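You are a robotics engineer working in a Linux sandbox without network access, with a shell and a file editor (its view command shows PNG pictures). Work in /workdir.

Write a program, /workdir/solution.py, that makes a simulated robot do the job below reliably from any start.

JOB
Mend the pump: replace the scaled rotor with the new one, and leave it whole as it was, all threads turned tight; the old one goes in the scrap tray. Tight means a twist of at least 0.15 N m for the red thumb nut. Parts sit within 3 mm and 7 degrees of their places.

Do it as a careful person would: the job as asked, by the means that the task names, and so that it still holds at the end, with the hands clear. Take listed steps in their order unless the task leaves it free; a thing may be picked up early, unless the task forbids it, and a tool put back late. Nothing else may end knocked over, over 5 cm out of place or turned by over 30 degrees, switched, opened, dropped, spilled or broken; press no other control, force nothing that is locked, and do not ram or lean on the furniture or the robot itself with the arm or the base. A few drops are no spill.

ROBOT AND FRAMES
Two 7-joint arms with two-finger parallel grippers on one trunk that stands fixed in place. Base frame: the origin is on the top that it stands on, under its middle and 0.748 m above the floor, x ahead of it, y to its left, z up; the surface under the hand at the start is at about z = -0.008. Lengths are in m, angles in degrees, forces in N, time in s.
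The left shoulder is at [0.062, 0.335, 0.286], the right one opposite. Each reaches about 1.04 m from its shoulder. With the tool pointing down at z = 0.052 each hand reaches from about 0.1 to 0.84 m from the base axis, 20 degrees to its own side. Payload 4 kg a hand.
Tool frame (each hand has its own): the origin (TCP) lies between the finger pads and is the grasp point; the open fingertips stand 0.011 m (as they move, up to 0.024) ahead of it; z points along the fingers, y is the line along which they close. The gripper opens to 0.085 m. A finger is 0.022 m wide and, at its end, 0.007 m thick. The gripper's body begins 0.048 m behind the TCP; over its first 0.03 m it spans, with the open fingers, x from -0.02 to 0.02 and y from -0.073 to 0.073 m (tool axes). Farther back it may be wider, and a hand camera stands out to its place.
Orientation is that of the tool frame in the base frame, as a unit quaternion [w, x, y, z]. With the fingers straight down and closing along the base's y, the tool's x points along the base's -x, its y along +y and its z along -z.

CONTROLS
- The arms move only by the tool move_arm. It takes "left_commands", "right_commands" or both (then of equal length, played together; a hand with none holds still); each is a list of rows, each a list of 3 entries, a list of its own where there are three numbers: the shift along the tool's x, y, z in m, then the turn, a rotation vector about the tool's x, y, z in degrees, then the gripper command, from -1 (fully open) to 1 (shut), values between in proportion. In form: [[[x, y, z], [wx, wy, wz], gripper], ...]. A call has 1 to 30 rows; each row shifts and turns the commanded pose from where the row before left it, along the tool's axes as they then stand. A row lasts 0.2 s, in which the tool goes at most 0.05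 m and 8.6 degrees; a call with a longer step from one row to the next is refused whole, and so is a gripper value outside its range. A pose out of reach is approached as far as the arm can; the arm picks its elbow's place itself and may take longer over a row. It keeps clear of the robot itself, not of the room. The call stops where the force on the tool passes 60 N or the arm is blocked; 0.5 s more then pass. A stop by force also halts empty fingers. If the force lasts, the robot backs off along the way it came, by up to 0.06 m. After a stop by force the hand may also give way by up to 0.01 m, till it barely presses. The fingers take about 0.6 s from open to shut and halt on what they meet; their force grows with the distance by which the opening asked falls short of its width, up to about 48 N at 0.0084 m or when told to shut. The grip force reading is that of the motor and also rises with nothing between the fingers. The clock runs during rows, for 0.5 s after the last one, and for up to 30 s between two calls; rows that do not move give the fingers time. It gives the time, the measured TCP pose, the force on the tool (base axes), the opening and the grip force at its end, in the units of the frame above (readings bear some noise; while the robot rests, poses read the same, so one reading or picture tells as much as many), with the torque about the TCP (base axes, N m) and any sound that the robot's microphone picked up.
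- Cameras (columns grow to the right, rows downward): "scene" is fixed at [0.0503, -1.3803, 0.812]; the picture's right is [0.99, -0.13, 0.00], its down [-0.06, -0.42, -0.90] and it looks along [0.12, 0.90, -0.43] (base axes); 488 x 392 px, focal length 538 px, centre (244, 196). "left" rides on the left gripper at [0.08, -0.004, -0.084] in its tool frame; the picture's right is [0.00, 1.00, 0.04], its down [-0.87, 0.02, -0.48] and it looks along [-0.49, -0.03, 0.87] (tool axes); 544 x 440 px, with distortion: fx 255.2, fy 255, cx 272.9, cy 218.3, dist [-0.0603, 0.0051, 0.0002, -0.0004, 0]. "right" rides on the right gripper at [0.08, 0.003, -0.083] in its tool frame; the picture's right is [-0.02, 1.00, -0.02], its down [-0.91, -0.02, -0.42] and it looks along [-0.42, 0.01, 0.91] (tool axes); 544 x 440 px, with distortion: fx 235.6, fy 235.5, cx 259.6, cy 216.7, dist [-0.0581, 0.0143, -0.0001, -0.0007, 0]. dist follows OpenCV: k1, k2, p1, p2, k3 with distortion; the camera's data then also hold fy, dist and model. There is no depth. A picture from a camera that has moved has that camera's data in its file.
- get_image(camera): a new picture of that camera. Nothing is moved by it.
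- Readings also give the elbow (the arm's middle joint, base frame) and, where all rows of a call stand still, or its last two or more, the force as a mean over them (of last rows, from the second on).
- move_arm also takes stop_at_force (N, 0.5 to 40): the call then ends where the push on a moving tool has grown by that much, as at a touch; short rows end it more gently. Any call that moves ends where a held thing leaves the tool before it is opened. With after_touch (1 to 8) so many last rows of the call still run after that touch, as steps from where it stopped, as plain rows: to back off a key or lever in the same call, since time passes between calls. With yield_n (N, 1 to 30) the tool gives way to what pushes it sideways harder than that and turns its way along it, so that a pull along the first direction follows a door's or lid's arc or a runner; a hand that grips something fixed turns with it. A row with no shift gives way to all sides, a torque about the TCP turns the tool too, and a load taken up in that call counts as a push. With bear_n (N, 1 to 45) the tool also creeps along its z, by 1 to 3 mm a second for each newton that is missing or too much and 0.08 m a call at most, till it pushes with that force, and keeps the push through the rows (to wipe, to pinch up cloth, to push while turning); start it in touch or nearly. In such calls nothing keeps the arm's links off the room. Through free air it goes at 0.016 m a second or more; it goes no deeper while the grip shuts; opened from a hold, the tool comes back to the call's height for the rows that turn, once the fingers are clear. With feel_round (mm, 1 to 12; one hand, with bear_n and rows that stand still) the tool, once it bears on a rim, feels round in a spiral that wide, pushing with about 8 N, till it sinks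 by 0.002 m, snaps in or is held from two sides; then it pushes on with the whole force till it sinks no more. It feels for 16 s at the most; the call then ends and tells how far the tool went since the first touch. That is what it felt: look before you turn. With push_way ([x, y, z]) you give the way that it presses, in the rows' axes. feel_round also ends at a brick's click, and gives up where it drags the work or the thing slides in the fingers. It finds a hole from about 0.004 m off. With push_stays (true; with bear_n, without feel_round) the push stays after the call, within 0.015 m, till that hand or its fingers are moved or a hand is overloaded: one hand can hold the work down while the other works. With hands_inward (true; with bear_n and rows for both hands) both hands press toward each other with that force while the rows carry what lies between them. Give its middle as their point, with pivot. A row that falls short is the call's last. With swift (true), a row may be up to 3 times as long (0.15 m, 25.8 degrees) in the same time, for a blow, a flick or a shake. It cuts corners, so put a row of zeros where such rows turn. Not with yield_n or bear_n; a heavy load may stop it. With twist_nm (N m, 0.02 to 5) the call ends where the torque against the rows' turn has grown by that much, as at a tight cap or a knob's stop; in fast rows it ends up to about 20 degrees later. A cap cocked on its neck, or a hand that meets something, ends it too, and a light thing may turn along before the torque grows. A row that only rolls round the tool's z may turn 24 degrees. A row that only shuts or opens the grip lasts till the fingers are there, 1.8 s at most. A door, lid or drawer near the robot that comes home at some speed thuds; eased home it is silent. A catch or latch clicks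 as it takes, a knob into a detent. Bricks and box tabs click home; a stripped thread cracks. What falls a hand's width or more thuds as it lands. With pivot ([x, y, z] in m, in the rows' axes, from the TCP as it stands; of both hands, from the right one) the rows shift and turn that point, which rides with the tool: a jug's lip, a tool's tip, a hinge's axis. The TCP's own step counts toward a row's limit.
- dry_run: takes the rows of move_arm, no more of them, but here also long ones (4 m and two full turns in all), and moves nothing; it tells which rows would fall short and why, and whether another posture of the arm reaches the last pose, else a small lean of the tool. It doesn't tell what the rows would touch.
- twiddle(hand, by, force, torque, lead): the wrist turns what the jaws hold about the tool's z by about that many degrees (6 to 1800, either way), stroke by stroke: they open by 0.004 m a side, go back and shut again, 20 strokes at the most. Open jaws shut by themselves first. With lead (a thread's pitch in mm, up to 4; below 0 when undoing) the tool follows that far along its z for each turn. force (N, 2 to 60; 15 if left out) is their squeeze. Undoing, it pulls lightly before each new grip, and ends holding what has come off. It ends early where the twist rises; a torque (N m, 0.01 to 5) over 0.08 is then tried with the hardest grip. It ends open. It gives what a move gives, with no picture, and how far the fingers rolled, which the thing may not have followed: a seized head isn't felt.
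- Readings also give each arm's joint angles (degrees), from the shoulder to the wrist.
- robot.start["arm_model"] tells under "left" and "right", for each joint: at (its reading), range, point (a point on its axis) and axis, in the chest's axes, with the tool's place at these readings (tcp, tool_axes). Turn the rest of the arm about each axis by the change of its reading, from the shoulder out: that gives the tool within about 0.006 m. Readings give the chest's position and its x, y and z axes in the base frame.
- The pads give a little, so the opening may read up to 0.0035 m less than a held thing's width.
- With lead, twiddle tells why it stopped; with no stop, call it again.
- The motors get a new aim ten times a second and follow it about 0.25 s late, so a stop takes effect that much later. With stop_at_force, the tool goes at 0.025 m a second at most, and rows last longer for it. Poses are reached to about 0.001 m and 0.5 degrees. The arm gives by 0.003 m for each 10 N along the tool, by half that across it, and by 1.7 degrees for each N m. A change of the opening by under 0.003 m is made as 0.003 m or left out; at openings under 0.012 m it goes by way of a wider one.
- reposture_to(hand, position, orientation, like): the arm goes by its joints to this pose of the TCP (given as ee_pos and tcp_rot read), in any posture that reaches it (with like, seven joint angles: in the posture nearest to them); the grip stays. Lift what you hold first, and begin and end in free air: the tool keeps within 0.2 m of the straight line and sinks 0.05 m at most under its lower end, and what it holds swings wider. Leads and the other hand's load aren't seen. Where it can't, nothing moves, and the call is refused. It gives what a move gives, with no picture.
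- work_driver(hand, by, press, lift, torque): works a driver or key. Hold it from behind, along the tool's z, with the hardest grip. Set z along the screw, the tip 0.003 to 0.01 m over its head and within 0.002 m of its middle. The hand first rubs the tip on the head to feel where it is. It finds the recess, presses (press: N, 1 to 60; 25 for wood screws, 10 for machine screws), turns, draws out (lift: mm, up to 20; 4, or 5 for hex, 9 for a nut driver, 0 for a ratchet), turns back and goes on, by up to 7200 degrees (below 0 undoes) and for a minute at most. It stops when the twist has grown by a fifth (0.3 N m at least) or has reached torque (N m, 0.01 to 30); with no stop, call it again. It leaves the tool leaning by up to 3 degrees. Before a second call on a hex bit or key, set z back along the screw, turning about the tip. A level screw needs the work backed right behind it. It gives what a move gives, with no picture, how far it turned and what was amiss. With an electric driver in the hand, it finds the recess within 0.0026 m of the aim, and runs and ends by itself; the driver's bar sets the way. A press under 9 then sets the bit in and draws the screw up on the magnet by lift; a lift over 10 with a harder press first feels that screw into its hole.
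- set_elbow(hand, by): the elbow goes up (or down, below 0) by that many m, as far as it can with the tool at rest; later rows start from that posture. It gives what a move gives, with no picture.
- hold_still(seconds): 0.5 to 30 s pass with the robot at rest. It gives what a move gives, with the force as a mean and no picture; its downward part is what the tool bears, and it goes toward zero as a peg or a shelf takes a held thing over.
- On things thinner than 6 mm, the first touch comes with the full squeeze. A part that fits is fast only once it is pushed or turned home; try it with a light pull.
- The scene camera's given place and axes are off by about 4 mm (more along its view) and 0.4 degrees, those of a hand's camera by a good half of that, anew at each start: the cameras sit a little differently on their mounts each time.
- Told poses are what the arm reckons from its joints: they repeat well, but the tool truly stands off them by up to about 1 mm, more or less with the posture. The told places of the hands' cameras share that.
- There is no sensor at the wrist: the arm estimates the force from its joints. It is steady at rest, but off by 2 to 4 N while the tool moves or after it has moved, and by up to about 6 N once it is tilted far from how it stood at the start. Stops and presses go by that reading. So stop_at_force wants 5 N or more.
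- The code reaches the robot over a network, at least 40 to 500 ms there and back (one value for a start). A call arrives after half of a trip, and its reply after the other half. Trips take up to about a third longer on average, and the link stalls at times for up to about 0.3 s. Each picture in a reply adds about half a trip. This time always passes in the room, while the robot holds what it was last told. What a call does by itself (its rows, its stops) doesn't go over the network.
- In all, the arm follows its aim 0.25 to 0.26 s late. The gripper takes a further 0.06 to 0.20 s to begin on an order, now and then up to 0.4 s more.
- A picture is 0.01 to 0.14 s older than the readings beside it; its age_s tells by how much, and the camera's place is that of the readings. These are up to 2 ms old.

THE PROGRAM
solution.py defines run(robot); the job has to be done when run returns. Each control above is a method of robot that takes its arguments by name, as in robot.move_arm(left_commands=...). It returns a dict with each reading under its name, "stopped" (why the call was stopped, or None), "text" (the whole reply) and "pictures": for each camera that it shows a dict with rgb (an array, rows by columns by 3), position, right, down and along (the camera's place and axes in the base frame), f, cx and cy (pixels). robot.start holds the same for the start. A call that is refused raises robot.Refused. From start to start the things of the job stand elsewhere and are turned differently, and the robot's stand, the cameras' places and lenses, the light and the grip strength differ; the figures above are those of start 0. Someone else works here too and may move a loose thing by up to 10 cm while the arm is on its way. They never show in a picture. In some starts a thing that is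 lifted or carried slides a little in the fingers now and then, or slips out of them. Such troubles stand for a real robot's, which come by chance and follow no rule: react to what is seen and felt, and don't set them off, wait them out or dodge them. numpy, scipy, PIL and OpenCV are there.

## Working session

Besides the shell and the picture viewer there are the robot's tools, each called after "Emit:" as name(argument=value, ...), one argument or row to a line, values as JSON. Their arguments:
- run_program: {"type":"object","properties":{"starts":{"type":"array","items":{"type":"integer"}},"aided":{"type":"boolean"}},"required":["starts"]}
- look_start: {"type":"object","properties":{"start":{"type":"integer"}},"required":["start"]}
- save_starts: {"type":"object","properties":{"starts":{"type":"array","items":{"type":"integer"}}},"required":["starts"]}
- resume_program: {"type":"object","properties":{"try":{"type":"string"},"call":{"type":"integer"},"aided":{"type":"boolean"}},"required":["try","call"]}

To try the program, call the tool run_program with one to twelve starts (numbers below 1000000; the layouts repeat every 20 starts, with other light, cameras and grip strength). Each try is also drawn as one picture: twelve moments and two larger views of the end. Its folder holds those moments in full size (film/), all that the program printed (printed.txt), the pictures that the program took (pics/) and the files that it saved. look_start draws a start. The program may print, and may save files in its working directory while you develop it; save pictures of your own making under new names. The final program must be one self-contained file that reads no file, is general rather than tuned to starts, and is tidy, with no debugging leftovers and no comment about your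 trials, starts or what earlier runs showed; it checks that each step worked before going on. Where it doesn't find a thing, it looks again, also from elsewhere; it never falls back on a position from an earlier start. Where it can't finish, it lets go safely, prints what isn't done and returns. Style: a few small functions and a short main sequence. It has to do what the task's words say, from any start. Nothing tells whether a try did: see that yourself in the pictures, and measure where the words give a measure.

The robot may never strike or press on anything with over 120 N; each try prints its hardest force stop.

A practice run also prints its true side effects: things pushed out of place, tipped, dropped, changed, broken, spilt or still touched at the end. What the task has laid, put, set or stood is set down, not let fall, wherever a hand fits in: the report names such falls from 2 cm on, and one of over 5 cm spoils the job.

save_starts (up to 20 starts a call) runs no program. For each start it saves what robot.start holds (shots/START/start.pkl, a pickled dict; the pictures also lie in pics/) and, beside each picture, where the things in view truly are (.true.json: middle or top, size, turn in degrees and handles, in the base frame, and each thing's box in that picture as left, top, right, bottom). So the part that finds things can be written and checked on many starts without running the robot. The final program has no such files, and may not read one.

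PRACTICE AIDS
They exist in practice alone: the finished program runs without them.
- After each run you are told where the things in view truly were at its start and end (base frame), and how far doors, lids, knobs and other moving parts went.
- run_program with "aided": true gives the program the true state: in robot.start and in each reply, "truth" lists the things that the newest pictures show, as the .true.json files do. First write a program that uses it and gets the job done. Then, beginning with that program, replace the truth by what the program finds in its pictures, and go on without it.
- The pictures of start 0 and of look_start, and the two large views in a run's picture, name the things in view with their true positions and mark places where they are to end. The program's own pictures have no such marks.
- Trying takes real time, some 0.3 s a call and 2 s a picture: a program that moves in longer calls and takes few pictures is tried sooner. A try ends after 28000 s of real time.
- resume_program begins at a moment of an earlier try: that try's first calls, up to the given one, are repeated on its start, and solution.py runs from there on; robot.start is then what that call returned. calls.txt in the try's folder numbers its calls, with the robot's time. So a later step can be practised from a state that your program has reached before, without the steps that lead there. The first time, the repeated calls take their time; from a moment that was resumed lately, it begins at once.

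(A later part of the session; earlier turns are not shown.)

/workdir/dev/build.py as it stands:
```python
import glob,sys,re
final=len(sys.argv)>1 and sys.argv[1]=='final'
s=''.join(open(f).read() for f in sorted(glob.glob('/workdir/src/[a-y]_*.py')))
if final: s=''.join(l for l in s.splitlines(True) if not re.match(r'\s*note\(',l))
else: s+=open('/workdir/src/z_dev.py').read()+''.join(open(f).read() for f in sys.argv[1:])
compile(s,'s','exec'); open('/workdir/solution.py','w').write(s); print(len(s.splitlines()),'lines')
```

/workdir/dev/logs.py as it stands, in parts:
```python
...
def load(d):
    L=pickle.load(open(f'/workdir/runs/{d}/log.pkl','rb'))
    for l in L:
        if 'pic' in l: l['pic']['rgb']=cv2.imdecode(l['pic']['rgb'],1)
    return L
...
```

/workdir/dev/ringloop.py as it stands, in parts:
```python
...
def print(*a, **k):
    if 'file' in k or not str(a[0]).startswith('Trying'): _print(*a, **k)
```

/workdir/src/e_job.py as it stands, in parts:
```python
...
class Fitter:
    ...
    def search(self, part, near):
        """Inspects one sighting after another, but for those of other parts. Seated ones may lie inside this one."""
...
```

```bash
cd /workdir && python dev/build.py final && cp solution.py dev/final_039.py && cp -r src dev/src_039 && grep -n "note(\|truth\|open(\|pickle" solution.py; awk 'length>120' solution.py | wc -l; diff dev/final_031.py solution.py
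```

```text
1321 lines
0
243a244,247
>     def top_touch(self):
>         return grasp(self.shape[0].top, 0.02, 0)
> 
>     @property
1205a1210,1211
>             if distance(part.pose, part.seat) < 0.06:
>                 self.set_aside(part)
1210a1217,1218
>         if not self.press_down(part):
>             raise Trouble(f"the {part.name} is not down on the {base.name}")
1225c1233
<         pose, self.hand.opening = grasp(part.shape[0].top, 0.02, 0)
---
>         pose, self.hand.opening = part.top_touch
1229a1238,1249
>     def press_down(self, part):
>         """Touches the part's top, and presses on it if it stands too high. Tells whether it is in its seat then."""
>         hand, home = self.hand, (part.seat @ part.top_touch[0])[2, 3]
>         self.feel_top(part)
>         if hand.pose[2, 3] > home + 0.002:
>             hand.lower(at_height(hand.pose, home - 0.008), force=20)
>         rise = hand.pose[2, 3] - home
>         part.pose = raised(part.seat, 0 if rise <= 0.002 else max(rise, part.entry / 2))
>         hand.go(raised(hand.pose, 0.05), pace=0.015)
>         hand.jaws(part.width + FINGER_ROOM)
>         return self.sees(part, hand.look()) and part.seated
> 
1239c1259
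<         home = part.seat @ grasp(part.shape[0].top, 0.02, 0)[0]
---
>         home = part.seat @ part.top_touch[0]
```

Emit:
run_program(
  starts=[112,113,114,115,116,117,118,119,120,121,122,123],
)

```text
start 112: the program ran to its end; ended at 1126 s after 701 calls; force stops 0; side effects: none; picture: runs/039_start112/film.png
truly, at the start (base frame, m): new rotor middle [0.558, 0.093, 0.022], turned -113.0 degrees; pump cover middle [0.49, -0.003, 0.064], turned 179.0 degrees; filter ring middle [0.49, -0.003, 0.068], turned 179.0 degrees; pump strainer middle [0.49, -0.003, 0.065], turned 179.0 degrees; scrap tray top [0.265, 0.045, 0.002], turned -179.0 degrees; pump leaflet middle [0.385, -0.291, 0.123], turned 158.0 degrees; rotor stand middle [0.714, 0.043, 0.008], turned 52.0 degrees; scrap tray middle [0.265, 0.045, 0.01], turned -179.0 degrees
truly, at the end (base frame, m): new rotor middle [0.49, -0.003, 0.039], turned -120.0 degrees; pump cover middle [0.49, -0.003, 0.064], turned 179.0 degrees; pump strainer middle [0.49, -0.003, 0.065], turned 179.0 degrees; scrap tray top [0.265, 0.045, 0.002], turned -179.0 degrees
Thumb nut tight at 0.35 N m.
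Thumb nut tight at 0.29 N m.

start 113: the program ran to its end; ended at 1547 s after 848 calls; force stops 0; side effects: none; picture: runs/039_start113/film.png
truly, at the start (base frame, m): new rotor middle [0.374, 0.192, 0.023], turned -175.0 degrees; pump strainer middle [0.298, 0.125, 0.067], turned -89.0 degrees; scrap tray top [0.264, -0.166, 0.002], turned -126.0 degrees; rotor stand middle [0.257, 0.351, 0.008], turned 19.0 degrees; pump leaflet middle [0.646, 0.179, 0.122], turned -104.0 degrees; scrap tray middle [0.264, -0.166, 0.01], turned -126.0 degrees
truly, at the end (base frame, m): new rotor middle [0.297, 0.124, 0.039], turned -89.0 degrees; pump strainer middle [0.298, 0.125, 0.067], turned -89.0 degrees; scaled rotor middle [0.26, -0.16, 0.027], turned -113.0 degrees; scrap tray top [0.264, -0.166, 0.002], turned -126.0 degrees
Thumb nut tight at 0.28 N m.
Thumb nut tight at 0.37 N m.

start 114: the program ran to its end; ended at 1300 s after 808 calls; force stops 0; side effects: none; picture: runs/039_start114/film.png
truly, at the start (base frame, m): new rotor middle [0.345, 0.064, 0.02], turned -96.0 degrees; pump strainer middle [0.235, 0.106, 0.062], turned -97.0 degrees; scrap tray top [0.27, -0.208, -0.001], turned -108.0 degrees; pump leaflet middle [0.596, 0.042, 0.121], turned -85.0 degrees; scrap tray middle [0.27, -0.208, 0.007], turned -108.0 degrees; rotor stand middle [0.289, 0.309, 0.006], turned 121.0 degrees; black stand middle [0.359, -0.378, 0.006], turned 177.0 degrees
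truly, at the end (base frame, m): new rotor middle [0.234, 0.106, 0.036], turned -37.0 degrees; pump strainer middle [0.235, 0.106, 0.062], turned -97.0 degrees; scaled rotor middle [0.271, -0.207, 0.023], turned -138.0 degrees; scrap tray top [0.27, -0.208, -0.001], turned -108.0 degrees
Thumb nut tight at 0.32 N m.
Thumb nut tight at 0.34 N m.

start 115: the program ran to its end; ended at 1473 s after 825 calls; force stops 0; side effects: none; picture: runs/039_start115/film.png
truly, at the start (base frame, m): new rotor middle [0.337, 0.158, 0.017], turned 171.0 degrees; pump strainer middle [0.291, 0.046, 0.061], turned -92.0 degrees; scrap tray top [0.182, -0.004, -0.004], turned -91.0 degrees; pump leaflet middle [0.533, 0.106, 0.122], turned -77.0 degrees; black stand middle [0.535, -0.348, 0.002], turned 137.0 degrees; rotor stand middle [0.24, 0.264, 0.002], turned 163.0 degrees; scrap tray middle [0.182, -0.004, 0.004], turned -91.0 degrees
truly, at the end (base frame, m): new rotor middle [0.291, 0.046, 0.034], turned -92.0 degrees; pump strainer middle [0.291, 0.046, 0.061], turned -92.0 degrees; scaled rotor middle [0.181, -0.003, 0.021], turned -85.0 degrees; scrap tray top [0.182, -0.004, -0.004], turned -91.0 degrees
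Trying again, as the cover is not where it was.
Thumb nut tight at 0.29 N m.
Thumb nut tight at 0.25 N m.
Trying again, as the fingers missed the filter ring.
Trying again, as the filter ring is not in the fingers as it was.

start 116: the program ran to its end; ended at 1063 s after 657 calls; force stops 0; side effects: none; picture: runs/039_start116/film.png
truly, at the start (base frame, m): new rotor middle [0.351, -0.1, 0.027], turned -142.0 degrees; pump cover middle [0.487, 0.028, 0.073], turned 4.0 degrees; pump strainer middle [0.487, 0.028, 0.074], turned 4.0 degrees; scrap tray top [0.653, 0.025, 0.003], turned 31.0 degrees; pump leaflet middle [0.559, 0.347, 0.122], turned 16.0 degrees; rotor stand middle [0.331, 0.045, 0.01], turned -31.0 degrees; scrap tray middle [0.653, 0.025, 0.011], turned 31.0 degrees
truly, at the end (base frame, m): new rotor middle [0.487, 0.028, 0.045], turned -176.0 degrees; pump cover middle [0.486, 0.028, 0.073], turned 4.0 degrees; pump strainer middle [0.487, 0.028, 0.074], turned 4.0 degrees; scaled rotor middle [0.652, 0.026, 0.03], turned 1.0 degrees; scrap tray top [0.653, 0.025, 0.003], turned 31.0 degrees
Thumb nut tight at 0.30 N m.
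Thumb nut tight at 0.34 N m.

start 117: the program ran to its end; ended at 1480 s after 888 calls; force stops 0; side effects: none; picture: runs/039_start117/film.png
truly, at the start (base frame, m): new rotor middle [0.672, 0.064, 0.024], turned -120.0 degrees; pump cover middle [0.499, 0.043, 0.066], turned 7.0 degrees; pump strainer middle [0.499, 0.043, 0.067], turned 7.0 degrees; scrap tray top [0.8, -0.057, 0.003], turned 6.0 degrees; pump leaflet middle [0.545, 0.289, 0.127], turned 24.0 degrees; rotor stand middle [0.339, 0.026, 0.009], turned -128.0 degrees
truly, at the end (base frame, m): new rotor middle [0.499, 0.043, 0.04], turned -174.0 degrees; pump cover middle [0.499, 0.043, 0.065], turned 6.0 degrees; pump strainer middle [0.499, 0.043, 0.067], turned 7.0 degrees; scaled rotor middle [0.804, -0.054, 0.027], turned -113.0 degrees; scrap tray top [0.8, -0.057, 0.003], turned 6.0 degrees
Trying again, as the strainer slipped out of the fingers.
Trying again, as the cover did not come to rest in its place.
Thumb nut tight at 0.32 N m.
Thumb nut tight at 0.30 N m.

start 118: the program ran to its end; ended at 1729 s after 928 calls; force stops 0; side effects: none; picture: runs/039_start118/film.png
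truly, at the start (base frame, m): new rotor middle [0.223, 0.055, 0.021], turned 148.0 degrees; pump cover middle [0.343, -0.013, 0.067], turned 6.0 degrees; filter ring middle [0.343, -0.013, 0.071], turned 6.0 degrees; pump strainer middle [0.343, -0.013, 0.068], turned 6.0 degrees; scrap tray top [0.606, -0.049, -0.002], turned 38.0 degrees; scrap tray middle [0.606, -0.049, 0.007], turned 38.0 degrees; pump leaflet middle [0.406, 0.284, 0.119], turned 19.0 degrees
truly, at the end (base frame, m): new rotor middle [0.344, -0.013, 0.039], turned 6.0 degrees; pump cover middle [0.343, -0.012, 0.067], turned 5.0 degrees; pump strainer middle [0.343, -0.013, 0.068], turned 6.0 degrees; scaled rotor middle [0.605, -0.048, 0.025], turned -6.0 degrees; scrap tray top [0.606, -0.049, -0.002], turned 38.0 degrees
Trying again, as the strainer slipped out of the fingers.
Trying again, as stopped in row 1 (right hand): the held thing left the tool; the commanded pose is now the measured one.
Trying again, as the cover slipped out of the fingers.
Trying again, as the new rotor slipped out of the fingers.
Trying again, as the new rotor is not where it was.
Trying again, as the new rotor slipped out of the fingers.
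Trying again, as the fingers met something beside the new rotor.
Trying again, as the new rotor did not stay in its place.
Thumb nut tight at 0.43 N m.
Thumb nut tight at 0.47 N m.

start 119: the program ran to its end; ended at 1498 s after 829 calls; force stops 0; side effects: none; picture: runs/039_start119/film.png
truly, at the start (base frame, m): new rotor middle [0.426, 0.213, 0.02], turned -18.0 degrees; pump strainer middle [0.288, 0.067, 0.064], turned -89.0 degrees; scrap tray top [0.297, -0.103, -0.001], turned -79.0 degrees; pump leaflet middle [0.563, -0.064, 0.126], turned -90.0 degrees; scrap tray middle [0.297, -0.103, 0.007], turned -79.0 degrees; rotor stand middle [0.324, 0.256, 0.005], turned 141.0 degrees; black stand middle [0.511, -0.394, 0.005], turned 157.0 degrees
truly, at the end (base frame, m): new rotor middle [0.288, 0.066, 0.037], turned 92.0 degrees; pump strainer middle [0.288, 0.067, 0.064], turned -89.0 degrees; scaled rotor middle [0.297, -0.105, 0.024], turned -109.0 degrees; scrap tray top [0.297, -0.103, -0.001], turned -79.0 degrees
Trying again, as the new rotor is not where it was.
Trying again, as the new rotor slipped out of the fingers.
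Thumb nut tight at 0.26 N m.
Thumb nut tight at 0.47 N m.
Trying again, as the filter ring is not where it was.

start 120: the program ran to its end; ended at 1365 s after 794 calls; force stops 0; side effects: none; picture: runs/039_start120/film.png
truly, at the start (base frame, m): new rotor middle [0.306, 0.306, 0.018], turned -29.0 degrees; pump strainer middle [0.224, 0.139, 0.064], turned -93.0 degrees; scrap tray top [0.301, -0.157, -0.004], turned -106.0 degrees; pump leaflet middle [0.56, 0.195, 0.117], turned -73.0 degrees; rotor stand middle [0.233, 0.368, 0.003], turned -37.0 degrees; scrap tray middle [0.301, -0.157, 0.004], turned -106.0 degrees; black stand middle [0.439, -0.338, 0.003], turned -165.0 degrees
truly, at the end (base frame, m): new rotor middle [0.224, 0.139, 0.035], turned 27.0 degrees; pump strainer middle [0.224, 0.139, 0.064], turned -93.0 degrees; scaled rotor middle [0.299, -0.155, 0.022], turned -136.0 degrees; scrap tray top [0.301, -0.157, -0.004], turned -106.0 degrees
Thumb nut tight at 0.36 N m.
Thumb nut tight at 0.38 N m.

start 121: the program ran to its end; ended at 1479 s after 909 calls; force stops 0; side effects: none; picture: runs/039_start121/film.png
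truly, at the start (base frame, m): new rotor middle [0.418, -0.077, 0.021], turned -25.0 degrees; pump cover middle [0.5, 0.039, 0.064], turned 5.0 degrees; filter ring middle [0.5, 0.039, 0.068], turned 5.0 degrees; pump strainer middle [0.5, 0.039, 0.065], turned 5.0 degrees; scrap tray top [0.756, -0.063, 0.0], turned 43.0 degrees; pump leaflet middle [0.539, 0.401, 0.126], turned -8.0 degrees; rotor stand middle [0.265, 0.002, 0.007], turned -141.0 degrees; scrap tray middle [0.756, -0.063, 0.008], turned 43.0 degrees
truly, at the end (base frame, m): new rotor middle [0.5, 0.039, 0.038], turned -55.0 degrees; pump cover middle [0.501, 0.039, 0.064], turned 6.0 degrees; pump strainer middle [0.5, 0.039, 0.065], turned 5.0 degrees; scaled rotor middle [0.758, -0.063, 0.025], turned -17.0 degrees; scrap tray top [0.756, -0.063, 0.0], turned 43.0 degrees
Trying again, as the scaled rotor slipped out of the fingers.
Thumb nut tight at 0.25 N m.
Thumb nut tight at 0.30 N m.
Trying again, as the strainer is not where it was.

start 122: the program ran to its end; ended at 876 s after 467 calls; force stops 0; side effects: pump rotor is still touched; picture: runs/039_start122/film.png
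truly, at the start (base frame, m): new rotor middle [0.277, 0.37, 0.019], turned 5.0 degrees; pump strainer middle [0.329, 0.065, 0.063], turned -93.0 degrees; scrap tray top [0.326, -0.281, -0.002], turned -96.0 degrees; pump leaflet middle [0.571, -0.055, 0.119], turned -104.0 degrees; scrap tray middle [0.326, -0.281, 0.006], turned -96.0 degrees; rotor stand middle [0.286, 0.289, 0.005], turned -160.0 degrees; black stand middle [0.481, -0.412, 0.005], turned -152.0 degrees
truly, at the end (base frame, m): new rotor middle [0.385, 0.024, 0.129], turned -32.0 degrees; pump cover middle [0.419, 0.17, 0.005], turned -48.0 degrees; filter ring middle [0.254, -0.04, 0.003], turned -138.0 degrees; red thumb nut middle [0.329, -0.072, 0.001], turned 140.0 degrees; red thumb nut middle [0.313, 0.2, 0.001], turned -26.0 degrees; pump strainer middle [0.224, 0.141, 0.014], turned -138.0 degrees; scaled rotor middle [0.327, -0.28, 0.023], turned -140.0 degrees; scrap tray top [0.326, -0.281, -0.002], turned -96.0 degrees; pump leaflet middle [0.571, -0.055, 0.119], turned -104.0 degrees; rotor stand middle [0.286, 0.289, 0.005], turned -160.0 degrees; scrap tray middle [0.326, -0.281, 0.006], turned -96.0 degrees
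Trying again, as the new rotor is not where it was.
Trying again, as a pose was out of reach.
Trying again, as the arm cannot reach with the new rotor.
The left hand could not be withdrawn.
Trying again, as a pose was out of reach.
Trying again, as a pose was out of reach.
Trying again, as a pose was out of reach.
Trying again, as a pose was out of reach.
Stopped, as a pose was out of reach. Not done: new rotor into the pump; cover on; thumb nut on and tight; thumb nut on and tight; filter ring on; strainer on

start 123: the program ran to its end; ended at 1255 s after 707 calls; force stops 0; side effects: none; picture: runs/039_start123/film.png
truly, at the start (base frame, m): new rotor middle [0.243, 0.091, 0.019], turned -77.0 degrees; pump strainer middle [0.552, -0.001, 0.064], turned 7.0 degrees; scrap tray top [0.711, -0.015, -0.003], turned 24.0 degrees; pump leaflet middle [0.625, 0.261, 0.13], turned 17.0 degrees; rotor stand middle [0.347, -0.082, 0.004], turned -39.0 degrees
truly, at the end (base frame, m): new rotor middle [0.552, -0.001, 0.036], turned -54.0 degrees; pump strainer middle [0.552, -0.001, 0.064], turned 7.0 degrees; scaled rotor middle [0.705, -0.013, 0.023], turned 7.0 degrees; scrap tray top [0.711, -0.015, -0.003], turned 24.0 degrees
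Thumb nut tight at 0.40 N m.
Thumb nut tight at 0.32 N m.
```

View /workdir/runs/039_start122/film.png

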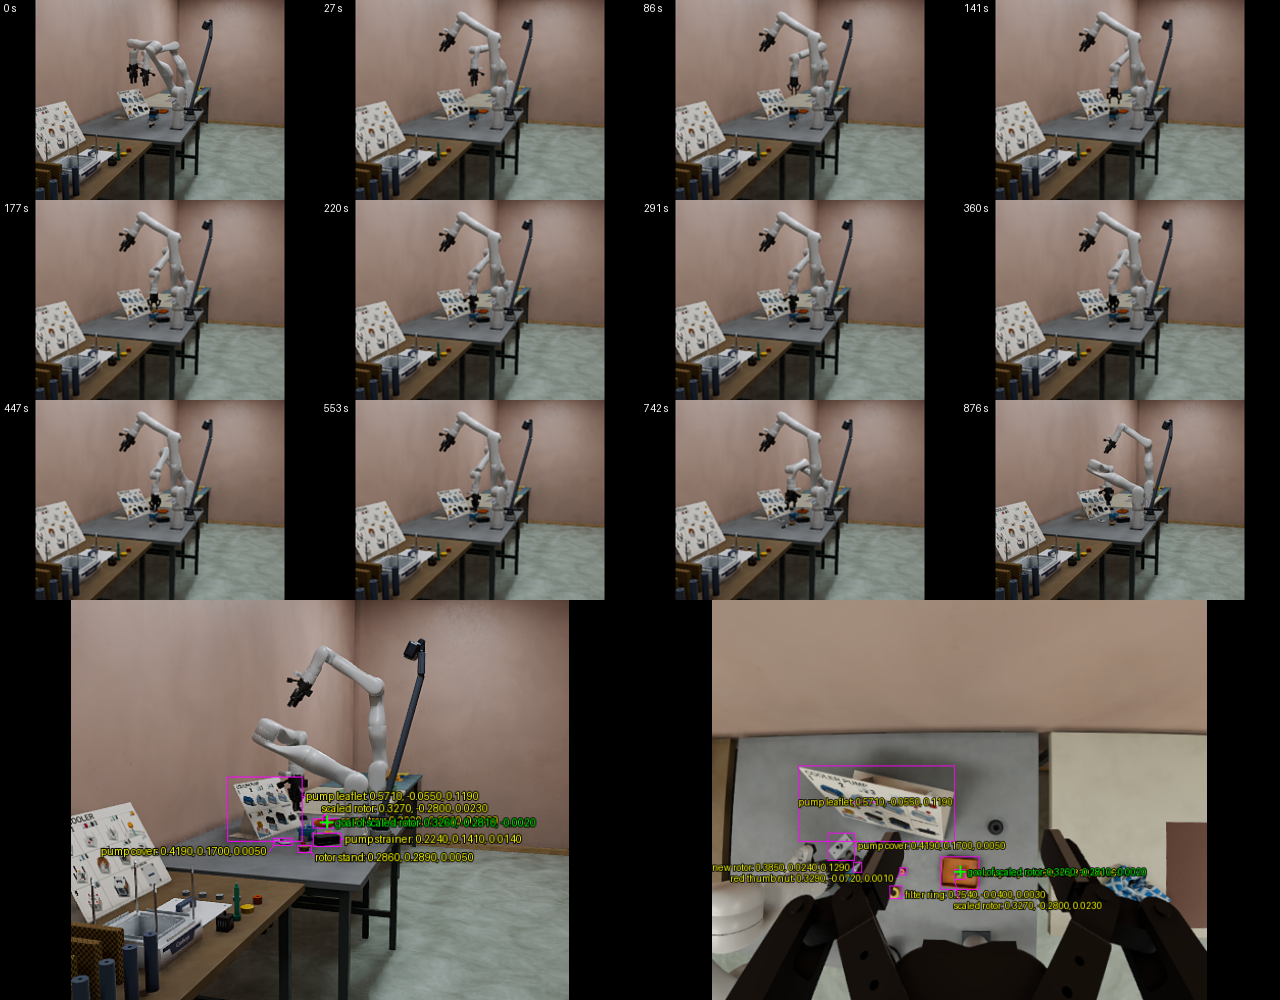

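```bash
cd /workdir && tail -75 runs/039_start122/calls.txt | awk '{printf "%s:%s:%s ",$1,$2,$4}'; echo; ls runs/039_start122/pics/*.png | sed 's/.*\///' | sort -n | tail -22 | tr '\n' ' '; python dev/build.py
```

```text
391:705.0:get_image 392:708.7:move_arm 393:708.9:get_image 394:712.6:move_arm 395:712.8:get_image 396:716.7:move_arm 397:716.9:get_image 398:742.1:move_arm 399:742.3:get_image 400:746.0:move_arm 401:746.3:get_image 402:750.1:move_arm 403:750.3:get_image 404:769.2:move_arm 405:770.5:move_arm 406:771.7:move_arm 407:775.8:reposture_to 408:782.7:move_arm 409:783.6:move_arm 410:784.9:move_arm 411:785.1:get_image 412:786.5:move_arm 413:788.6:move_arm 414:792.7:reposture_to 415:796.7:move_arm 416:796.9:get_image 417:800.5:move_arm 418:802.0:move_arm 419:802.2:get_image 420:804.1:move_arm 421:804.3:get_image 422:807.2:move_arm 423:808.5:move_arm 424:808.6:get_image 425:810.5:move_arm 426:812.6:move_arm 427:816.4:move_arm 428:817.9:move_arm 429:818.1:get_image 430:819.8:move_arm 431:820.0:get_image 432:821.6:move_arm 433:821.9:get_image 434:823.6:move_arm 435:823.8:get_image 436:825.5:move_arm 437:825.7:get_image 438:827.4:move_arm 439:827.6:get_image 440:829.3:move_arm 441:829.5:get_image 442:831.1:move_arm 443:831.3:get_image 444:833.0:move_arm 445:833.9:move_arm 446:838.6:move_arm 447:839.5:move_arm 448:840.4:move_arm 449:843.4:reposture_to 450:848.1:move_arm 451:849.1:move_arm 452:850.0:move_arm 453:853.0:reposture_to 454:857.8:move_arm 455:858.7:move_arm 456:859.6:move_arm 457:862.5:reposture_to 458:867.3:move_arm 459:868.2:move_arm 460:869.1:move_arm 461:870.2:move_arm 462:871.1:move_arm 463:872.2:move_arm 464:873.1:move_arm 465:876.3:reposture_to 
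427_right.png 431_right.png 433_right.png 435_right.png 437_right.png 439_right.png 442_right.png 444_right.png 446_right.png 455_right.png 460_left.png 463_left.png 465_left.png 468_left.png 473_left.png 475_left.png 477_left.png 479_left.png 482_left.png 484_left.png 486_left.png 488_left.png 1380 lines
```

Emit:
run_program(
  starts=[122,118,115],
  aided=true,
)

```text
start 122: the program ran to its end; ended at 1474 s after 846 calls; force stops 0; side effects: none; picture: runs/040_start122/film.png
truly, at the start (base frame, m): new rotor middle [0.277, 0.37, 0.019], turned 5.0 degrees; pump strainer middle [0.329, 0.065, 0.063], turned -93.0 degrees; scrap tray top [0.326, -0.281, -0.002], turned -96.0 degrees; pump leaflet middle [0.571, -0.055, 0.119], turned -104.0 degrees; scrap tray middle [0.326, -0.281, 0.006], turned -96.0 degrees; rotor stand middle [0.286, 0.289, 0.005], turned -160.0 degrees; black stand middle [0.481, -0.412, 0.005], turned -152.0 degrees
truly, at the end (base frame, m): new rotor middle [0.329, 0.065, 0.036], turned 87.0 degrees; pump strainer middle [0.329, 0.065, 0.063], turned -93.0 degrees; scaled rotor middle [0.328, -0.279, 0.023], turned -142.0 degrees; scrap tray top [0.326, -0.281, -0.002], turned -96.0 degrees
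Thumb nut tight at 0.39 N m.
Thumb nut tight at 0.23 N m.

start 118: the program ran to its end; ended at 1267 s after 761 calls; force stops 0; side effects: none; picture: runs/040_start118/film.png
truly, at the start (base frame, m): new rotor middle [0.223, 0.055, 0.021], turned 148.0 degrees; pump cover middle [0.343, -0.013, 0.067], turned 6.0 degrees; filter ring middle [0.343, -0.013, 0.071], turned 6.0 degrees; pump strainer middle [0.343, -0.013, 0.068], turned 6.0 degrees; scrap tray top [0.606, -0.049, -0.002], turned 38.0 degrees; scrap tray middle [0.606, -0.049, 0.007], turned 38.0 degrees; pump leaflet middle [0.406, 0.284, 0.119], turned 19.0 degrees
truly, at the end (base frame, m): new rotor middle [0.343, -0.012, 0.039], turned 126.0 degrees; pump cover middle [0.343, -0.012, 0.067], turned 6.0 degrees; pump strainer middle [0.343, -0.013, 0.068], turned 6.0 degrees; scaled rotor middle [0.605, -0.048, 0.025], turned -7.0 degrees; scrap tray top [0.606, -0.049, -0.002], turned 38.0 degrees
Trying again, as the cover is not where it was.
Thumb nut tight at 0.39 N m.
Thumb nut tight at 0.45 N m.

start 115: the program ran to its end; ended at 1544 s after 848 calls; force stops 0; side effects: none; picture: runs/040_start115/film.png
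truly, at the start (base frame, m): new rotor middle [0.337, 0.158, 0.017], turned 171.0 degrees; pump strainer middle [0.291, 0.046, 0.061], turned -92.0 degrees; scrap tray top [0.182, -0.004, -0.004], turned -91.0 degrees; pump leaflet middle [0.533, 0.106, 0.122], turned -77.0 degrees; black stand middle [0.535, -0.348, 0.002], turned 137.0 degrees; rotor stand middle [0.24, 0.264, 0.002], turned 163.0 degrees; scrap tray middle [0.182, -0.004, 0.004], turned -91.0 degrees
truly, at the end (base frame, m): new rotor middle [0.291, 0.046, 0.034], turned -92.0 degrees; pump strainer middle [0.291, 0.046, 0.061], turned -92.0 degrees; scaled rotor middle [0.182, -0.002, 0.021], turned -76.0 degrees; scrap tray top [0.182, -0.004, -0.004], turned -91.0 degrees
Trying again, as the new rotor slipped out of the fingers.
Trying again, as the new rotor is not where it was.
Thumb nut tight at 0.39 N m.
Thumb nut tight at 0.49 N m.
```

```bash
cd /workdir && cat > solution.py <<'E'
def run(robot):
    s = robot.start
    print("\n".join(l[:330] for l in s["text"].split("\n") if not any(k in l[:22] for k in ("force", "torque", "chest"))))
E
cp solution.py dev/tell.py
```

```text
(no output)
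```

Emit:
resume_program(
  try="039_start122",
  call=404,
  aided=true,
)

```text
start 122: the program ran to its end; ended at 769 s after 0 calls; force stops 0; side effects: none; picture: runs/041_start122/film.png
truly, at the start (base frame, m): new rotor middle [0.277, 0.37, 0.019], turned 5.0 degrees; pump strainer middle [0.329, 0.065, 0.063], turned -93.0 degrees; scrap tray top [0.326, -0.281, -0.002], turned -96.0 degrees; pump leaflet middle [0.571, -0.055, 0.119], turned -104.0 degrees; scrap tray middle [0.326, -0.281, 0.006], turned -96.0 degrees; rotor stand middle [0.286, 0.289, 0.005], turned -160.0 degrees; black stand middle [0.481, -0.412, 0.005], turned -152.0 degrees
truly, at the end (base frame, m): new rotor middle [0.315, 0.411, 0.009], turned -30.0 degrees; pump cover middle [0.419, 0.17, 0.005], turned -48.0 degrees; filter ring middle [0.254, -0.04, 0.003], turned -138.0 degrees; red thumb nut middle [0.313, 0.2, 0.001], turned -26.0 degrees; pump strainer middle [0.224, 0.141, 0.014], turned -138.0 degrees; scaled rotor middle [0.327, -0.28, 0.023], turned -140.0 degrees; scrap tray top [0.326, -0.281, -0.002], turned -96.0 degrees; rotor stand middle [0.286, 0.289, 0.005], turned -160.0 degrees
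clock: 769.2
left_ee_pos: [0.5249, 0.3269, 0.6162]
left_tcp_rot: [0.001, 0.959, 0.0, 0.284]
left_finger_gap: 0.0852
left_joint angles: [123.6, -6.2, 115.2, 54.4, 9.1, 89.9, -3.8]
left_elbow: [0.094, 0.3549, 0.7049]
right_ee_pos: [0.2514, 0.3192, 0.1431]
right_tcp_rot: [0.028, 0.903, 0.423, -0.065]
right_finger_gap: 0.0532
right_joint angles: [71.8, 76.5, -16.7, 2.2, 13.1, 108.7, -23.1]
right_elbow: [0.193, 0.0556, 0.3861]
right hand out of reach, approached as far as the arm can: row 10 (row 10: joint 4 at its end (1 is at the shoulder); short by 0.004 m and 4.0 degrees)
right joints allow a turn about the tool's z of: [150.0, -200.0]
```

Emit:
resume_program(
  try="039_start122",
  call=408,
)

```text
start 122: the program ran to its end; ended at 783 s after 0 calls; force stops 0; side effects: none; picture: runs/042_start122/film.png
truly, at the start (base frame, m): new rotor middle [0.277, 0.37, 0.019], turned 5.0 degrees; pump strainer middle [0.329, 0.065, 0.063], turned -93.0 degrees; scrap tray top [0.326, -0.281, -0.002], turned -96.0 degrees; pump leaflet middle [0.571, -0.055, 0.119], turned -104.0 degrees; scrap tray middle [0.326, -0.281, 0.006], turned -96.0 degrees; rotor stand middle [0.286, 0.289, 0.005], turned -160.0 degrees; black stand middle [0.481, -0.412, 0.005], turned -152.0 degrees
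truly, at the end (base frame, m): new rotor middle [0.315, 0.411, 0.009], turned -30.0 degrees; pump cover middle [0.419, 0.17, 0.005], turned -48.0 degrees; filter ring middle [0.254, -0.04, 0.003], turned -138.0 degrees; red thumb nut middle [0.329, -0.072, 0.001], turned 140.0 degrees; red thumb nut middle [0.313, 0.2, 0.001], turned -26.0 degrees; pump strainer middle [0.224, 0.141, 0.014], turned -138.0 degrees; scaled rotor middle [0.327, -0.28, 0.023], turned -140.0 degrees; scrap tray top [0.326, -0.281, -0.002], turned -96.0 degrees; rotor stand middle [0.286, 0.289, 0.005], turned -160.0 degrees; pump leaflet middle [0.571, -0.055, 0.119], turned -104.0 degrees
clock: 782.7
left_ee_pos: [0.5249, 0.3269, 0.6162]
left_tcp_rot: [0.001, 0.959, 0.0, 0.284]
left_finger_gap: 0.0852
left_joint angles: [123.5, -6.2, 115.2, 54.4, 9.1, 89.9, -3.9]
left_elbow: [0.094, 0.3549, 0.7049]
right_ee_pos: [0.2854, 0.2807, 0.1654]
right_tcp_rot: [0.0, 0.818, 0.575, 0.001]
right_finger_gap: 0.0852
right_joint angles: [58.7, 58.1, -34.3, 45.3, 28.9, 82.7, -12.3]
right_elbow: [0.25, -0.0304, 0.5121]
right joints allow a turn about the tool's z of: [180.0, -200.0]
```

Emit:
resume_program(
  try="039_start122",
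  call=426,
)

```text
start 122: the program ran to its end; ended at 813 s after 0 calls; force stops 0; side effects: pump rotor is still touched; picture: runs/043_start122/film.png
truly, at the start (base frame, m): new rotor middle [0.277, 0.37, 0.019], turned 5.0 degrees; pump strainer middle [0.329, 0.065, 0.063], turned -93.0 degrees; scrap tray top [0.326, -0.281, -0.002], turned -96.0 degrees; pump leaflet middle [0.571, -0.055, 0.119], turned -104.0 degrees; scrap tray middle [0.326, -0.281, 0.006], turned -96.0 degrees; rotor stand middle [0.286, 0.289, 0.005], turned -160.0 degrees; black stand middle [0.481, -0.412, 0.005], turned -152.0 degrees
truly, at the end (base frame, m): new rotor middle [0.315, 0.409, 0.11], turned -31.0 degrees; pump cover middle [0.419, 0.17, 0.005], turned -48.0 degrees; filter ring middle [0.254, -0.04, 0.003], turned -138.0 degrees; red thumb nut middle [0.329, -0.072, 0.001], turned 140.0 degrees; red thumb nut middle [0.313, 0.2, 0.001], turned -26.0 degrees; pump strainer middle [0.224, 0.141, 0.014], turned -138.0 degrees; scaled rotor middle [0.327, -0.28, 0.023], turned -140.0 degrees; scrap tray top [0.326, -0.281, -0.002], turned -96.0 degrees; rotor stand middle [0.286, 0.289, 0.005], turned -160.0 degrees
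clock: 812.6
left_ee_pos: [0.3246, 0.4182, 0.1261]
left_tcp_rot: [0.001, 0.921, 0.391, -0.002]
left_finger_gap: 0.0184
left_joint angles: [122.9, -17.2, 138.5, 132.6, 19.4, 36.1, -45.0]
left_elbow: [0.139, 0.422, 0.689]
right_ee_pos: [0.5217, -0.3356, 0.6152]
right_tcp_rot: [0.0, 0.959, 0.001, 0.284]
right_finger_gap: 0.0852
right_joint angles: [-0.8, 3.8, 0.7, 53.6, -0.9, 89.5, 1.3]
right_elbow: [0.0881, -0.336, 0.7063]
left joints allow a turn about the tool's z of: [300.0, -150.0]
```

Emit:
resume_program(
  try="039_start122",
  call=428,
)

```text
start 122: the program ran to its end; ended at 818 s after 0 calls; force stops 0; side effects: pump rotor is still touched; picture: runs/044_start122/film.png
truly, at the start (base frame, m): new rotor middle [0.277, 0.37, 0.019], turned 5.0 degrees; pump strainer middle [0.329, 0.065, 0.063], turned -93.0 degrees; scrap tray top [0.326, -0.281, -0.002], turned -96.0 degrees; pump leaflet middle [0.571, -0.055, 0.119], turned -104.0 degrees; scrap tray middle [0.326, -0.281, 0.006], turned -96.0 degrees; rotor stand middle [0.286, 0.289, 0.005], turned -160.0 degrees; black stand middle [0.481, -0.412, 0.005], turned -152.0 degrees
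truly, at the end (base frame, m): new rotor middle [0.383, 0.032, 0.128], turned -33.0 degrees; pump cover middle [0.419, 0.17, 0.005], turned -48.0 degrees; filter ring middle [0.254, -0.04, 0.003], turned -138.0 degrees; red thumb nut middle [0.329, -0.072, 0.001], turned 140.0 degrees; pump strainer middle [0.224, 0.141, 0.014], turned -138.0 degrees; scaled rotor middle [0.327, -0.28, 0.023], turned -140.0 degrees; scrap tray top [0.326, -0.281, -0.002], turned -96.0 degrees; pump leaflet middle [0.571, -0.055, 0.119], turned -104.0 degrees; rotor stand middle [0.286, 0.289, 0.005], turned -160.0 degrees; scrap tray middle [0.326, -0.281, 0.006], turned -96.0 degrees
clock: 817.9
left_ee_pos: [0.3924, 0.0402, 0.1449]
left_tcp_rot: [-0.002, 0.929, 0.369, -0.004]
left_finger_gap: 0.0184
left_joint angles: [175.0, -61.4, 92.4, 102.7, 61.9, 82.0, -138.4]
left_elbow: [0.426, 0.35, 0.493]
right_ee_pos: [0.5217, -0.3356, 0.6152]
right_tcp_rot: [0.0, 0.959, 0.001, 0.284]
right_finger_gap: 0.0852
right_joint angles: [-0.8, 3.8, 0.7, 53.6, -0.9, 89.5, 1.3]
right_elbow: [0.0881, -0.336, 0.7063]
left joints allow a turn about the tool's z of: [310.0, -40.0]
```

```bash
cd /workdir && cp dev/final_039.py solution.py && cat > /tmp/q.py <<'E'
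import glob,re,pickle,numpy as np
np.set_printoptions(suppress=True,linewidth=200)
for f in sorted(glob.glob('shots/*/start.pkl'),key=lambda f:int(f.split('/')[1]))[:45]:
    s=pickle.load(open(f,'rb')); print(f.split('/')[1],np.round(s['left_joint angles']).astype(int),np.round(s['right_joint angles']).astype(int))
print(s['arm_model']['left']['range'],s['arm_model']['right']['range'])
for f in sorted(glob.glob('runs/02[4567]_*/out.txt')+glob.glob('runs/040_*/out.txt')):
    Q=np.array([[int(x) for x in m.group(1).split()] for l in open(f) if 'LEFT' not in l and (m:=re.search(r' q \[([^\]]*)\]',l))])
    print(f[5:-8],Q[0,:3],Q.min(0)[:5],Q.max(0)[:5],sum('out of reach' in l and '!!' in l for l in open(f)),sum('like=' in l for l in open(f)))
E
python /tmp/q.py
```

```text
0 [  23   28   58   86  -24   79 -143] [ 49  21   3  72  -1  86 134]
1 [ -9  29 -42  83  20  75 146] [ -1  22 -41  86  15  78 139]
2 [-32  34 -75  82  32  88 139] [  9  24 -31  86  13  74 138]
3 [-20  21 -42  86  15  78 156] [  4  18 -32  80   9  85 145]
4 [  37   22   65   85  -20   86 -152] [ 38  17  -7  84   2  78 135]
5 [-32  33 -75  80  32  90 140] [ 21  10 -20  88   4  82 139]
6 [   6   18   37   94  -11   71 -147] [ 46  22   0  87   0  71 134]
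7 [-50  38 -95  89  38  94 138] [ 36  17  -8  88   3  76 136]
8 [-23  21 -43  91  14  74 158] [ 44  16   2  79  -1  85 138]
9 [  27   16   61   91  -15   81 -145] [ 45  20  -1  81   0  79 134]
10 [-26  19 -63  88  17  84 142] [ -2  20 -39  88  12  76 142]
11 [-37  28 -87  89  28  89 130] [  3  22 -34  90  13  72 140]
12 [  3  18 -30  89   9  75 146] [-18  27 -49  84  20  78 148]
13 [  31   23   58   86  -20   82 -152] [ 18  26 -23  82  10  75 138]
14 [-40  36 -79  92  35  81 138] [ 16  24 -25  78  10  80 139]
15 [-38  25 -67  83  23  87 151] [ 11  24 -32  80  13  79 137]
16 [-33  25 -81  83  25  93 134] [ 17   9 -23  84   4  87 140]
17 [-24  22 -44  94  16  71 157] [  6  22 -34  82  12  80 140]
18 [  3  19 -35  79  11  85 143] [-15  11 -42  88   8  84 153]
19 [  38   31   74   84  -30   86 -145] [ 23  11 -19  85   4  84 138]
20 [  31   16   63   97  -14   76 -146] [ 48  23   0  80   0  77 132]
21 [-19  23 -60  91  20  78 137] [-21  27 -49  89  21  74 149]
22 [  2  11 -20  99   4  71 157] [  5  23 -34  89  13  72 140]
23 [ -8  16 -37  99  10  69 148] [ -7  16 -40  87  11  80 146]
24 [  40   34   73   90  -33   80 -144] [ 13  25 -28  85  12  73 138]
25 [ 26   0  -4  93   0  87 151] [ 20  23 -20  71   8  87 141]
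26 [  10   16   31   88   -8   79 -159] [ 48  22   0  70   0  88 132]
27 [-38  28 -87  90  28  89 131] [ 35  16  -9  88   3  76 136]
28 [  20   18   40   91  -12   76 -159] [ 23  11 -18  85   4  85 138]
29 [  33   24   66   92  -23   78 -144] [ 45  19   0  79   0  82 135]
30 [-43  28 -92  87  27  93 133] [ 25  12 -18  85   4  84 138]
31 [-23  29 -56  86  24  77 145] [  8  21 -31  80  11  82 141]
32 [ -3  20 -38  93  13  72 142] [-20  19 -54  97  16  72 143]
33 [-48  25 -71  95  24  77 153] [ 15  23 -26  77  10  82 139]
34 [-38  24 -63  89  22  80 153] [  0  20 -38  82  12  83 142]
35 [  17   31   46   80  -22   78 -151] [ 17  10 -23  88   4  83 140]
36 [-32  33 -74  83  32  87 140] [-13  13 -42  87   8  83 151]
37 [-21  18 -54  96  15  74 144] [  3  22 -38  83  14  79 139]
38 [-20  26 -49  84  20  79 150] [-35  17 -70  89  16  85 145]
39 [122 -29  88  87  30  94 148] [  1  18 -36  81  11  84 144]
[[-175.0, 175.0], [-126.0, 126.0], [-175.0, 175.0], [2.0, 145.0], [-175.0, 175.0], [-117.0, 117.0], [-175.0, 175.0]] [[-175.0, 175.0], [-126.0, 126.0], [-175.0, 175.0], [2.0, 145.0], [-175.0, 175.0], [-117.0, 117.0], [-175.0, 175.0]]
024_start20 [48 22  0] [-47   0 -88  33 -44] [ 96  79  45 131  53] 0 2
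024_start22 [  5  20 -35] [  5   2 -43  54 -11] [ 64  52  28 124  31] 0 0
024_start28 [ 23  11 -18] [  2   1 -38  53 -16] [ 80  56  27 142  38] 0 0
024_start30 [ 25  12 -18] [-44   0 -98  49 -27] [ 88  89  28 132  43] 0 2
024_start32 [-21  16 -55] [-21   2 -55  44  -8] [ 63  61  15 115  32] 0 0
024_start33 [ 16  23 -26] [-26   1 -52  44 -33] [ 92  71  59 130 175] 1 2
024_start34 [  0  19 -38] [  0  -2 -48  54 -19] [ 77  56  26 145  32] 0 0
024_start35 [ 17  10 -23] [  1   1 -38  22 -30] [ 80  67  31 134  51] 0 1
024_start36 [-13  12 -42] [-13   2 -48  25 -14] [ 91  76  67 122 159] 0 1
024_start37 [  3  21 -38] [ -6   2 -48   1 -50] [ 96  77  83 135  56] 1 2
024_start38 [-35  17 -70] [ -72    2 -102   32  -31] [ 73  76  44 137  61] 0 1
024_start39 [  1  18 -36] [-53   1 -86  32 -94] [ 88  79  40 131 107] 0 2
025_start31 [  9  20 -31] [ -31    2  -78   46 -104] [ 96  70  44 136 138] 1 3
025_start40 [48 22  1] [ 25   0 -18  32 -26] [ 96  65  45 133  11] 0 0
025_start41 [ -8  15 -41] [-32   2 -70  27 -50] [ 92  84  62 135  63] 1 2
025_start42 [ 20  11 -21] [-48   1 -88  29 -31] [ 84  67  41 141 130] 1 2
025_start43 [  0  21 -41] [-20   2 -67  32 -18] [ 74  72  22 134  37] 0 2
025_start44 [ 10  21 -30] [-47   2 -84   2 -37] [ 80  80  20 139  57] 3 2
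025_start45 [ 23  12 -19] [ -9  -4 -40  53  -6] [ 75  38  16 116  21] 0 0
025_start46 [42 17 -2] [-44   0 -62  53 -80] [102  73  66 141  30] 0 1
025_start47 [ 18   9 -22] [ -1  -8 -33  53  -9] [ 73  48  22 141  27] 0 1
025_start48 [ 27  11 -14] [ 26   1 -27  49 -51] [ 89  72  47 142  18] 0 0
025_start49 [49 23  1] [ 23  -5  -8  39 -40] [ 99  66  66 128   6] 0 0
025_start57 [  7  21 -34] [  3   1 -41  20 -25] [ 72  72  37 134  27] 0 0
026_start50 [ -4  18 -41] [ -60    1 -110   49  -72] [ 62  92   9 138  56] 0 3
026_start52 [-12  29 -52] [-12   3 -54  45  -8] [ 58  61  10 118  32] 0 0
026_start53 [ 14  22 -28] [ -3   1 -41  53  -9] [ 74  56  20 139  36] 0 0
026_start54 [ 14   8 -23] [ 14   1 -43  54 -15] [ 82  55  57 124  28] 0 0
026_start55 [ 16  23 -26] [ -3   1 -42  53  -9] [ 68  57  12 125  40] 0 0
026_start56 [  1  21 -40] [  1   2 -45  26 -11] [ 59  66  16 122  26] 0 0
026_start58 [-32  29 -71] [-32   3 -71  53  -1] [ 48  56   6 124  41] 0 0
026_start59 [ 27  12 -15] [-19   1 -40  44 -10] [ 78  61  26 127  38] 0 0
026_start62 [  2  16 -32] [-10  -4 -56  46  -5] [ 65  58  14 117  30] 0 0
026_start64 [37 17 -8] [ -1   0 -35  53 -47] [ 83  58  40 140  32] 0 0
026_start67 [ 33  15 -12] [-25   1 -34  54 -14] [ 81  54  34 135  42] 0 0
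026_start71 [  1  16 -33] [-11   2 -55  54   0] [ 72  63  -4 140  50] 0 0
027_start2 [  9  22 -32] [ -2   2 -40  35 -21] [ 65  72  27 137  32] 0 0
027_start34 [  0  19 -38] [ -3   2 -48  53  -2] [ 71  57   6 142  40] 0 0
027_start54 [ 14   8 -23] [  0   1 -41  53  -6] [ 79  59  16 142  37] 0 0
027_start60 [45 20 -1] [ 10   1 -26  34 -20] [ 95  65  42 134  23] 0 0
027_start61 [ -2  20 -42] [ -2   2 -47  40 -15] [114  65  52 132  27] 0 1
027_start62 [  2  17 -32] [  2   2 -48  36 -26] [ 77  72  27 138  30] 0 0
027_start63 [ -4  18 -42] [ -6   2 -47  32 -41] [104  65  92 135  68] 1 4
027_start65 [ 29  13 -14] [ -5   1 -42  53 -20] [ 79  57  24 141  34] 0 0
027_start66 [44 18 -1] [  5   0 -30  53 -23] [ 91  52  46 142  27] 0 0
027_start77 [ -8  15 -41] [ -8   2 -46  27 -17] [ 69  71  26 123  26] 0 0
027_start82 [ 24  12 -17] [ -6   1 -35  34 -11] [ 73  71  27 137  31] 0 0
027_start84 [ 24  12 -18] [  0   1 -53  53 -14] [ 77  62  29 140  39] 0 0
040_start115 [  1  19 -37] [ -45    2 -109   37  -31] [ 70  70  38 130  58] 0 1
040_start118 [-17  30 -58] [-17   3 -60  53 -19] [ 66  54  35 124  37] 0 0
040_start122 [ 17  23 -24] [-15   1 -47  35  -9] [ 74  72  21 137  36] 0 0
```

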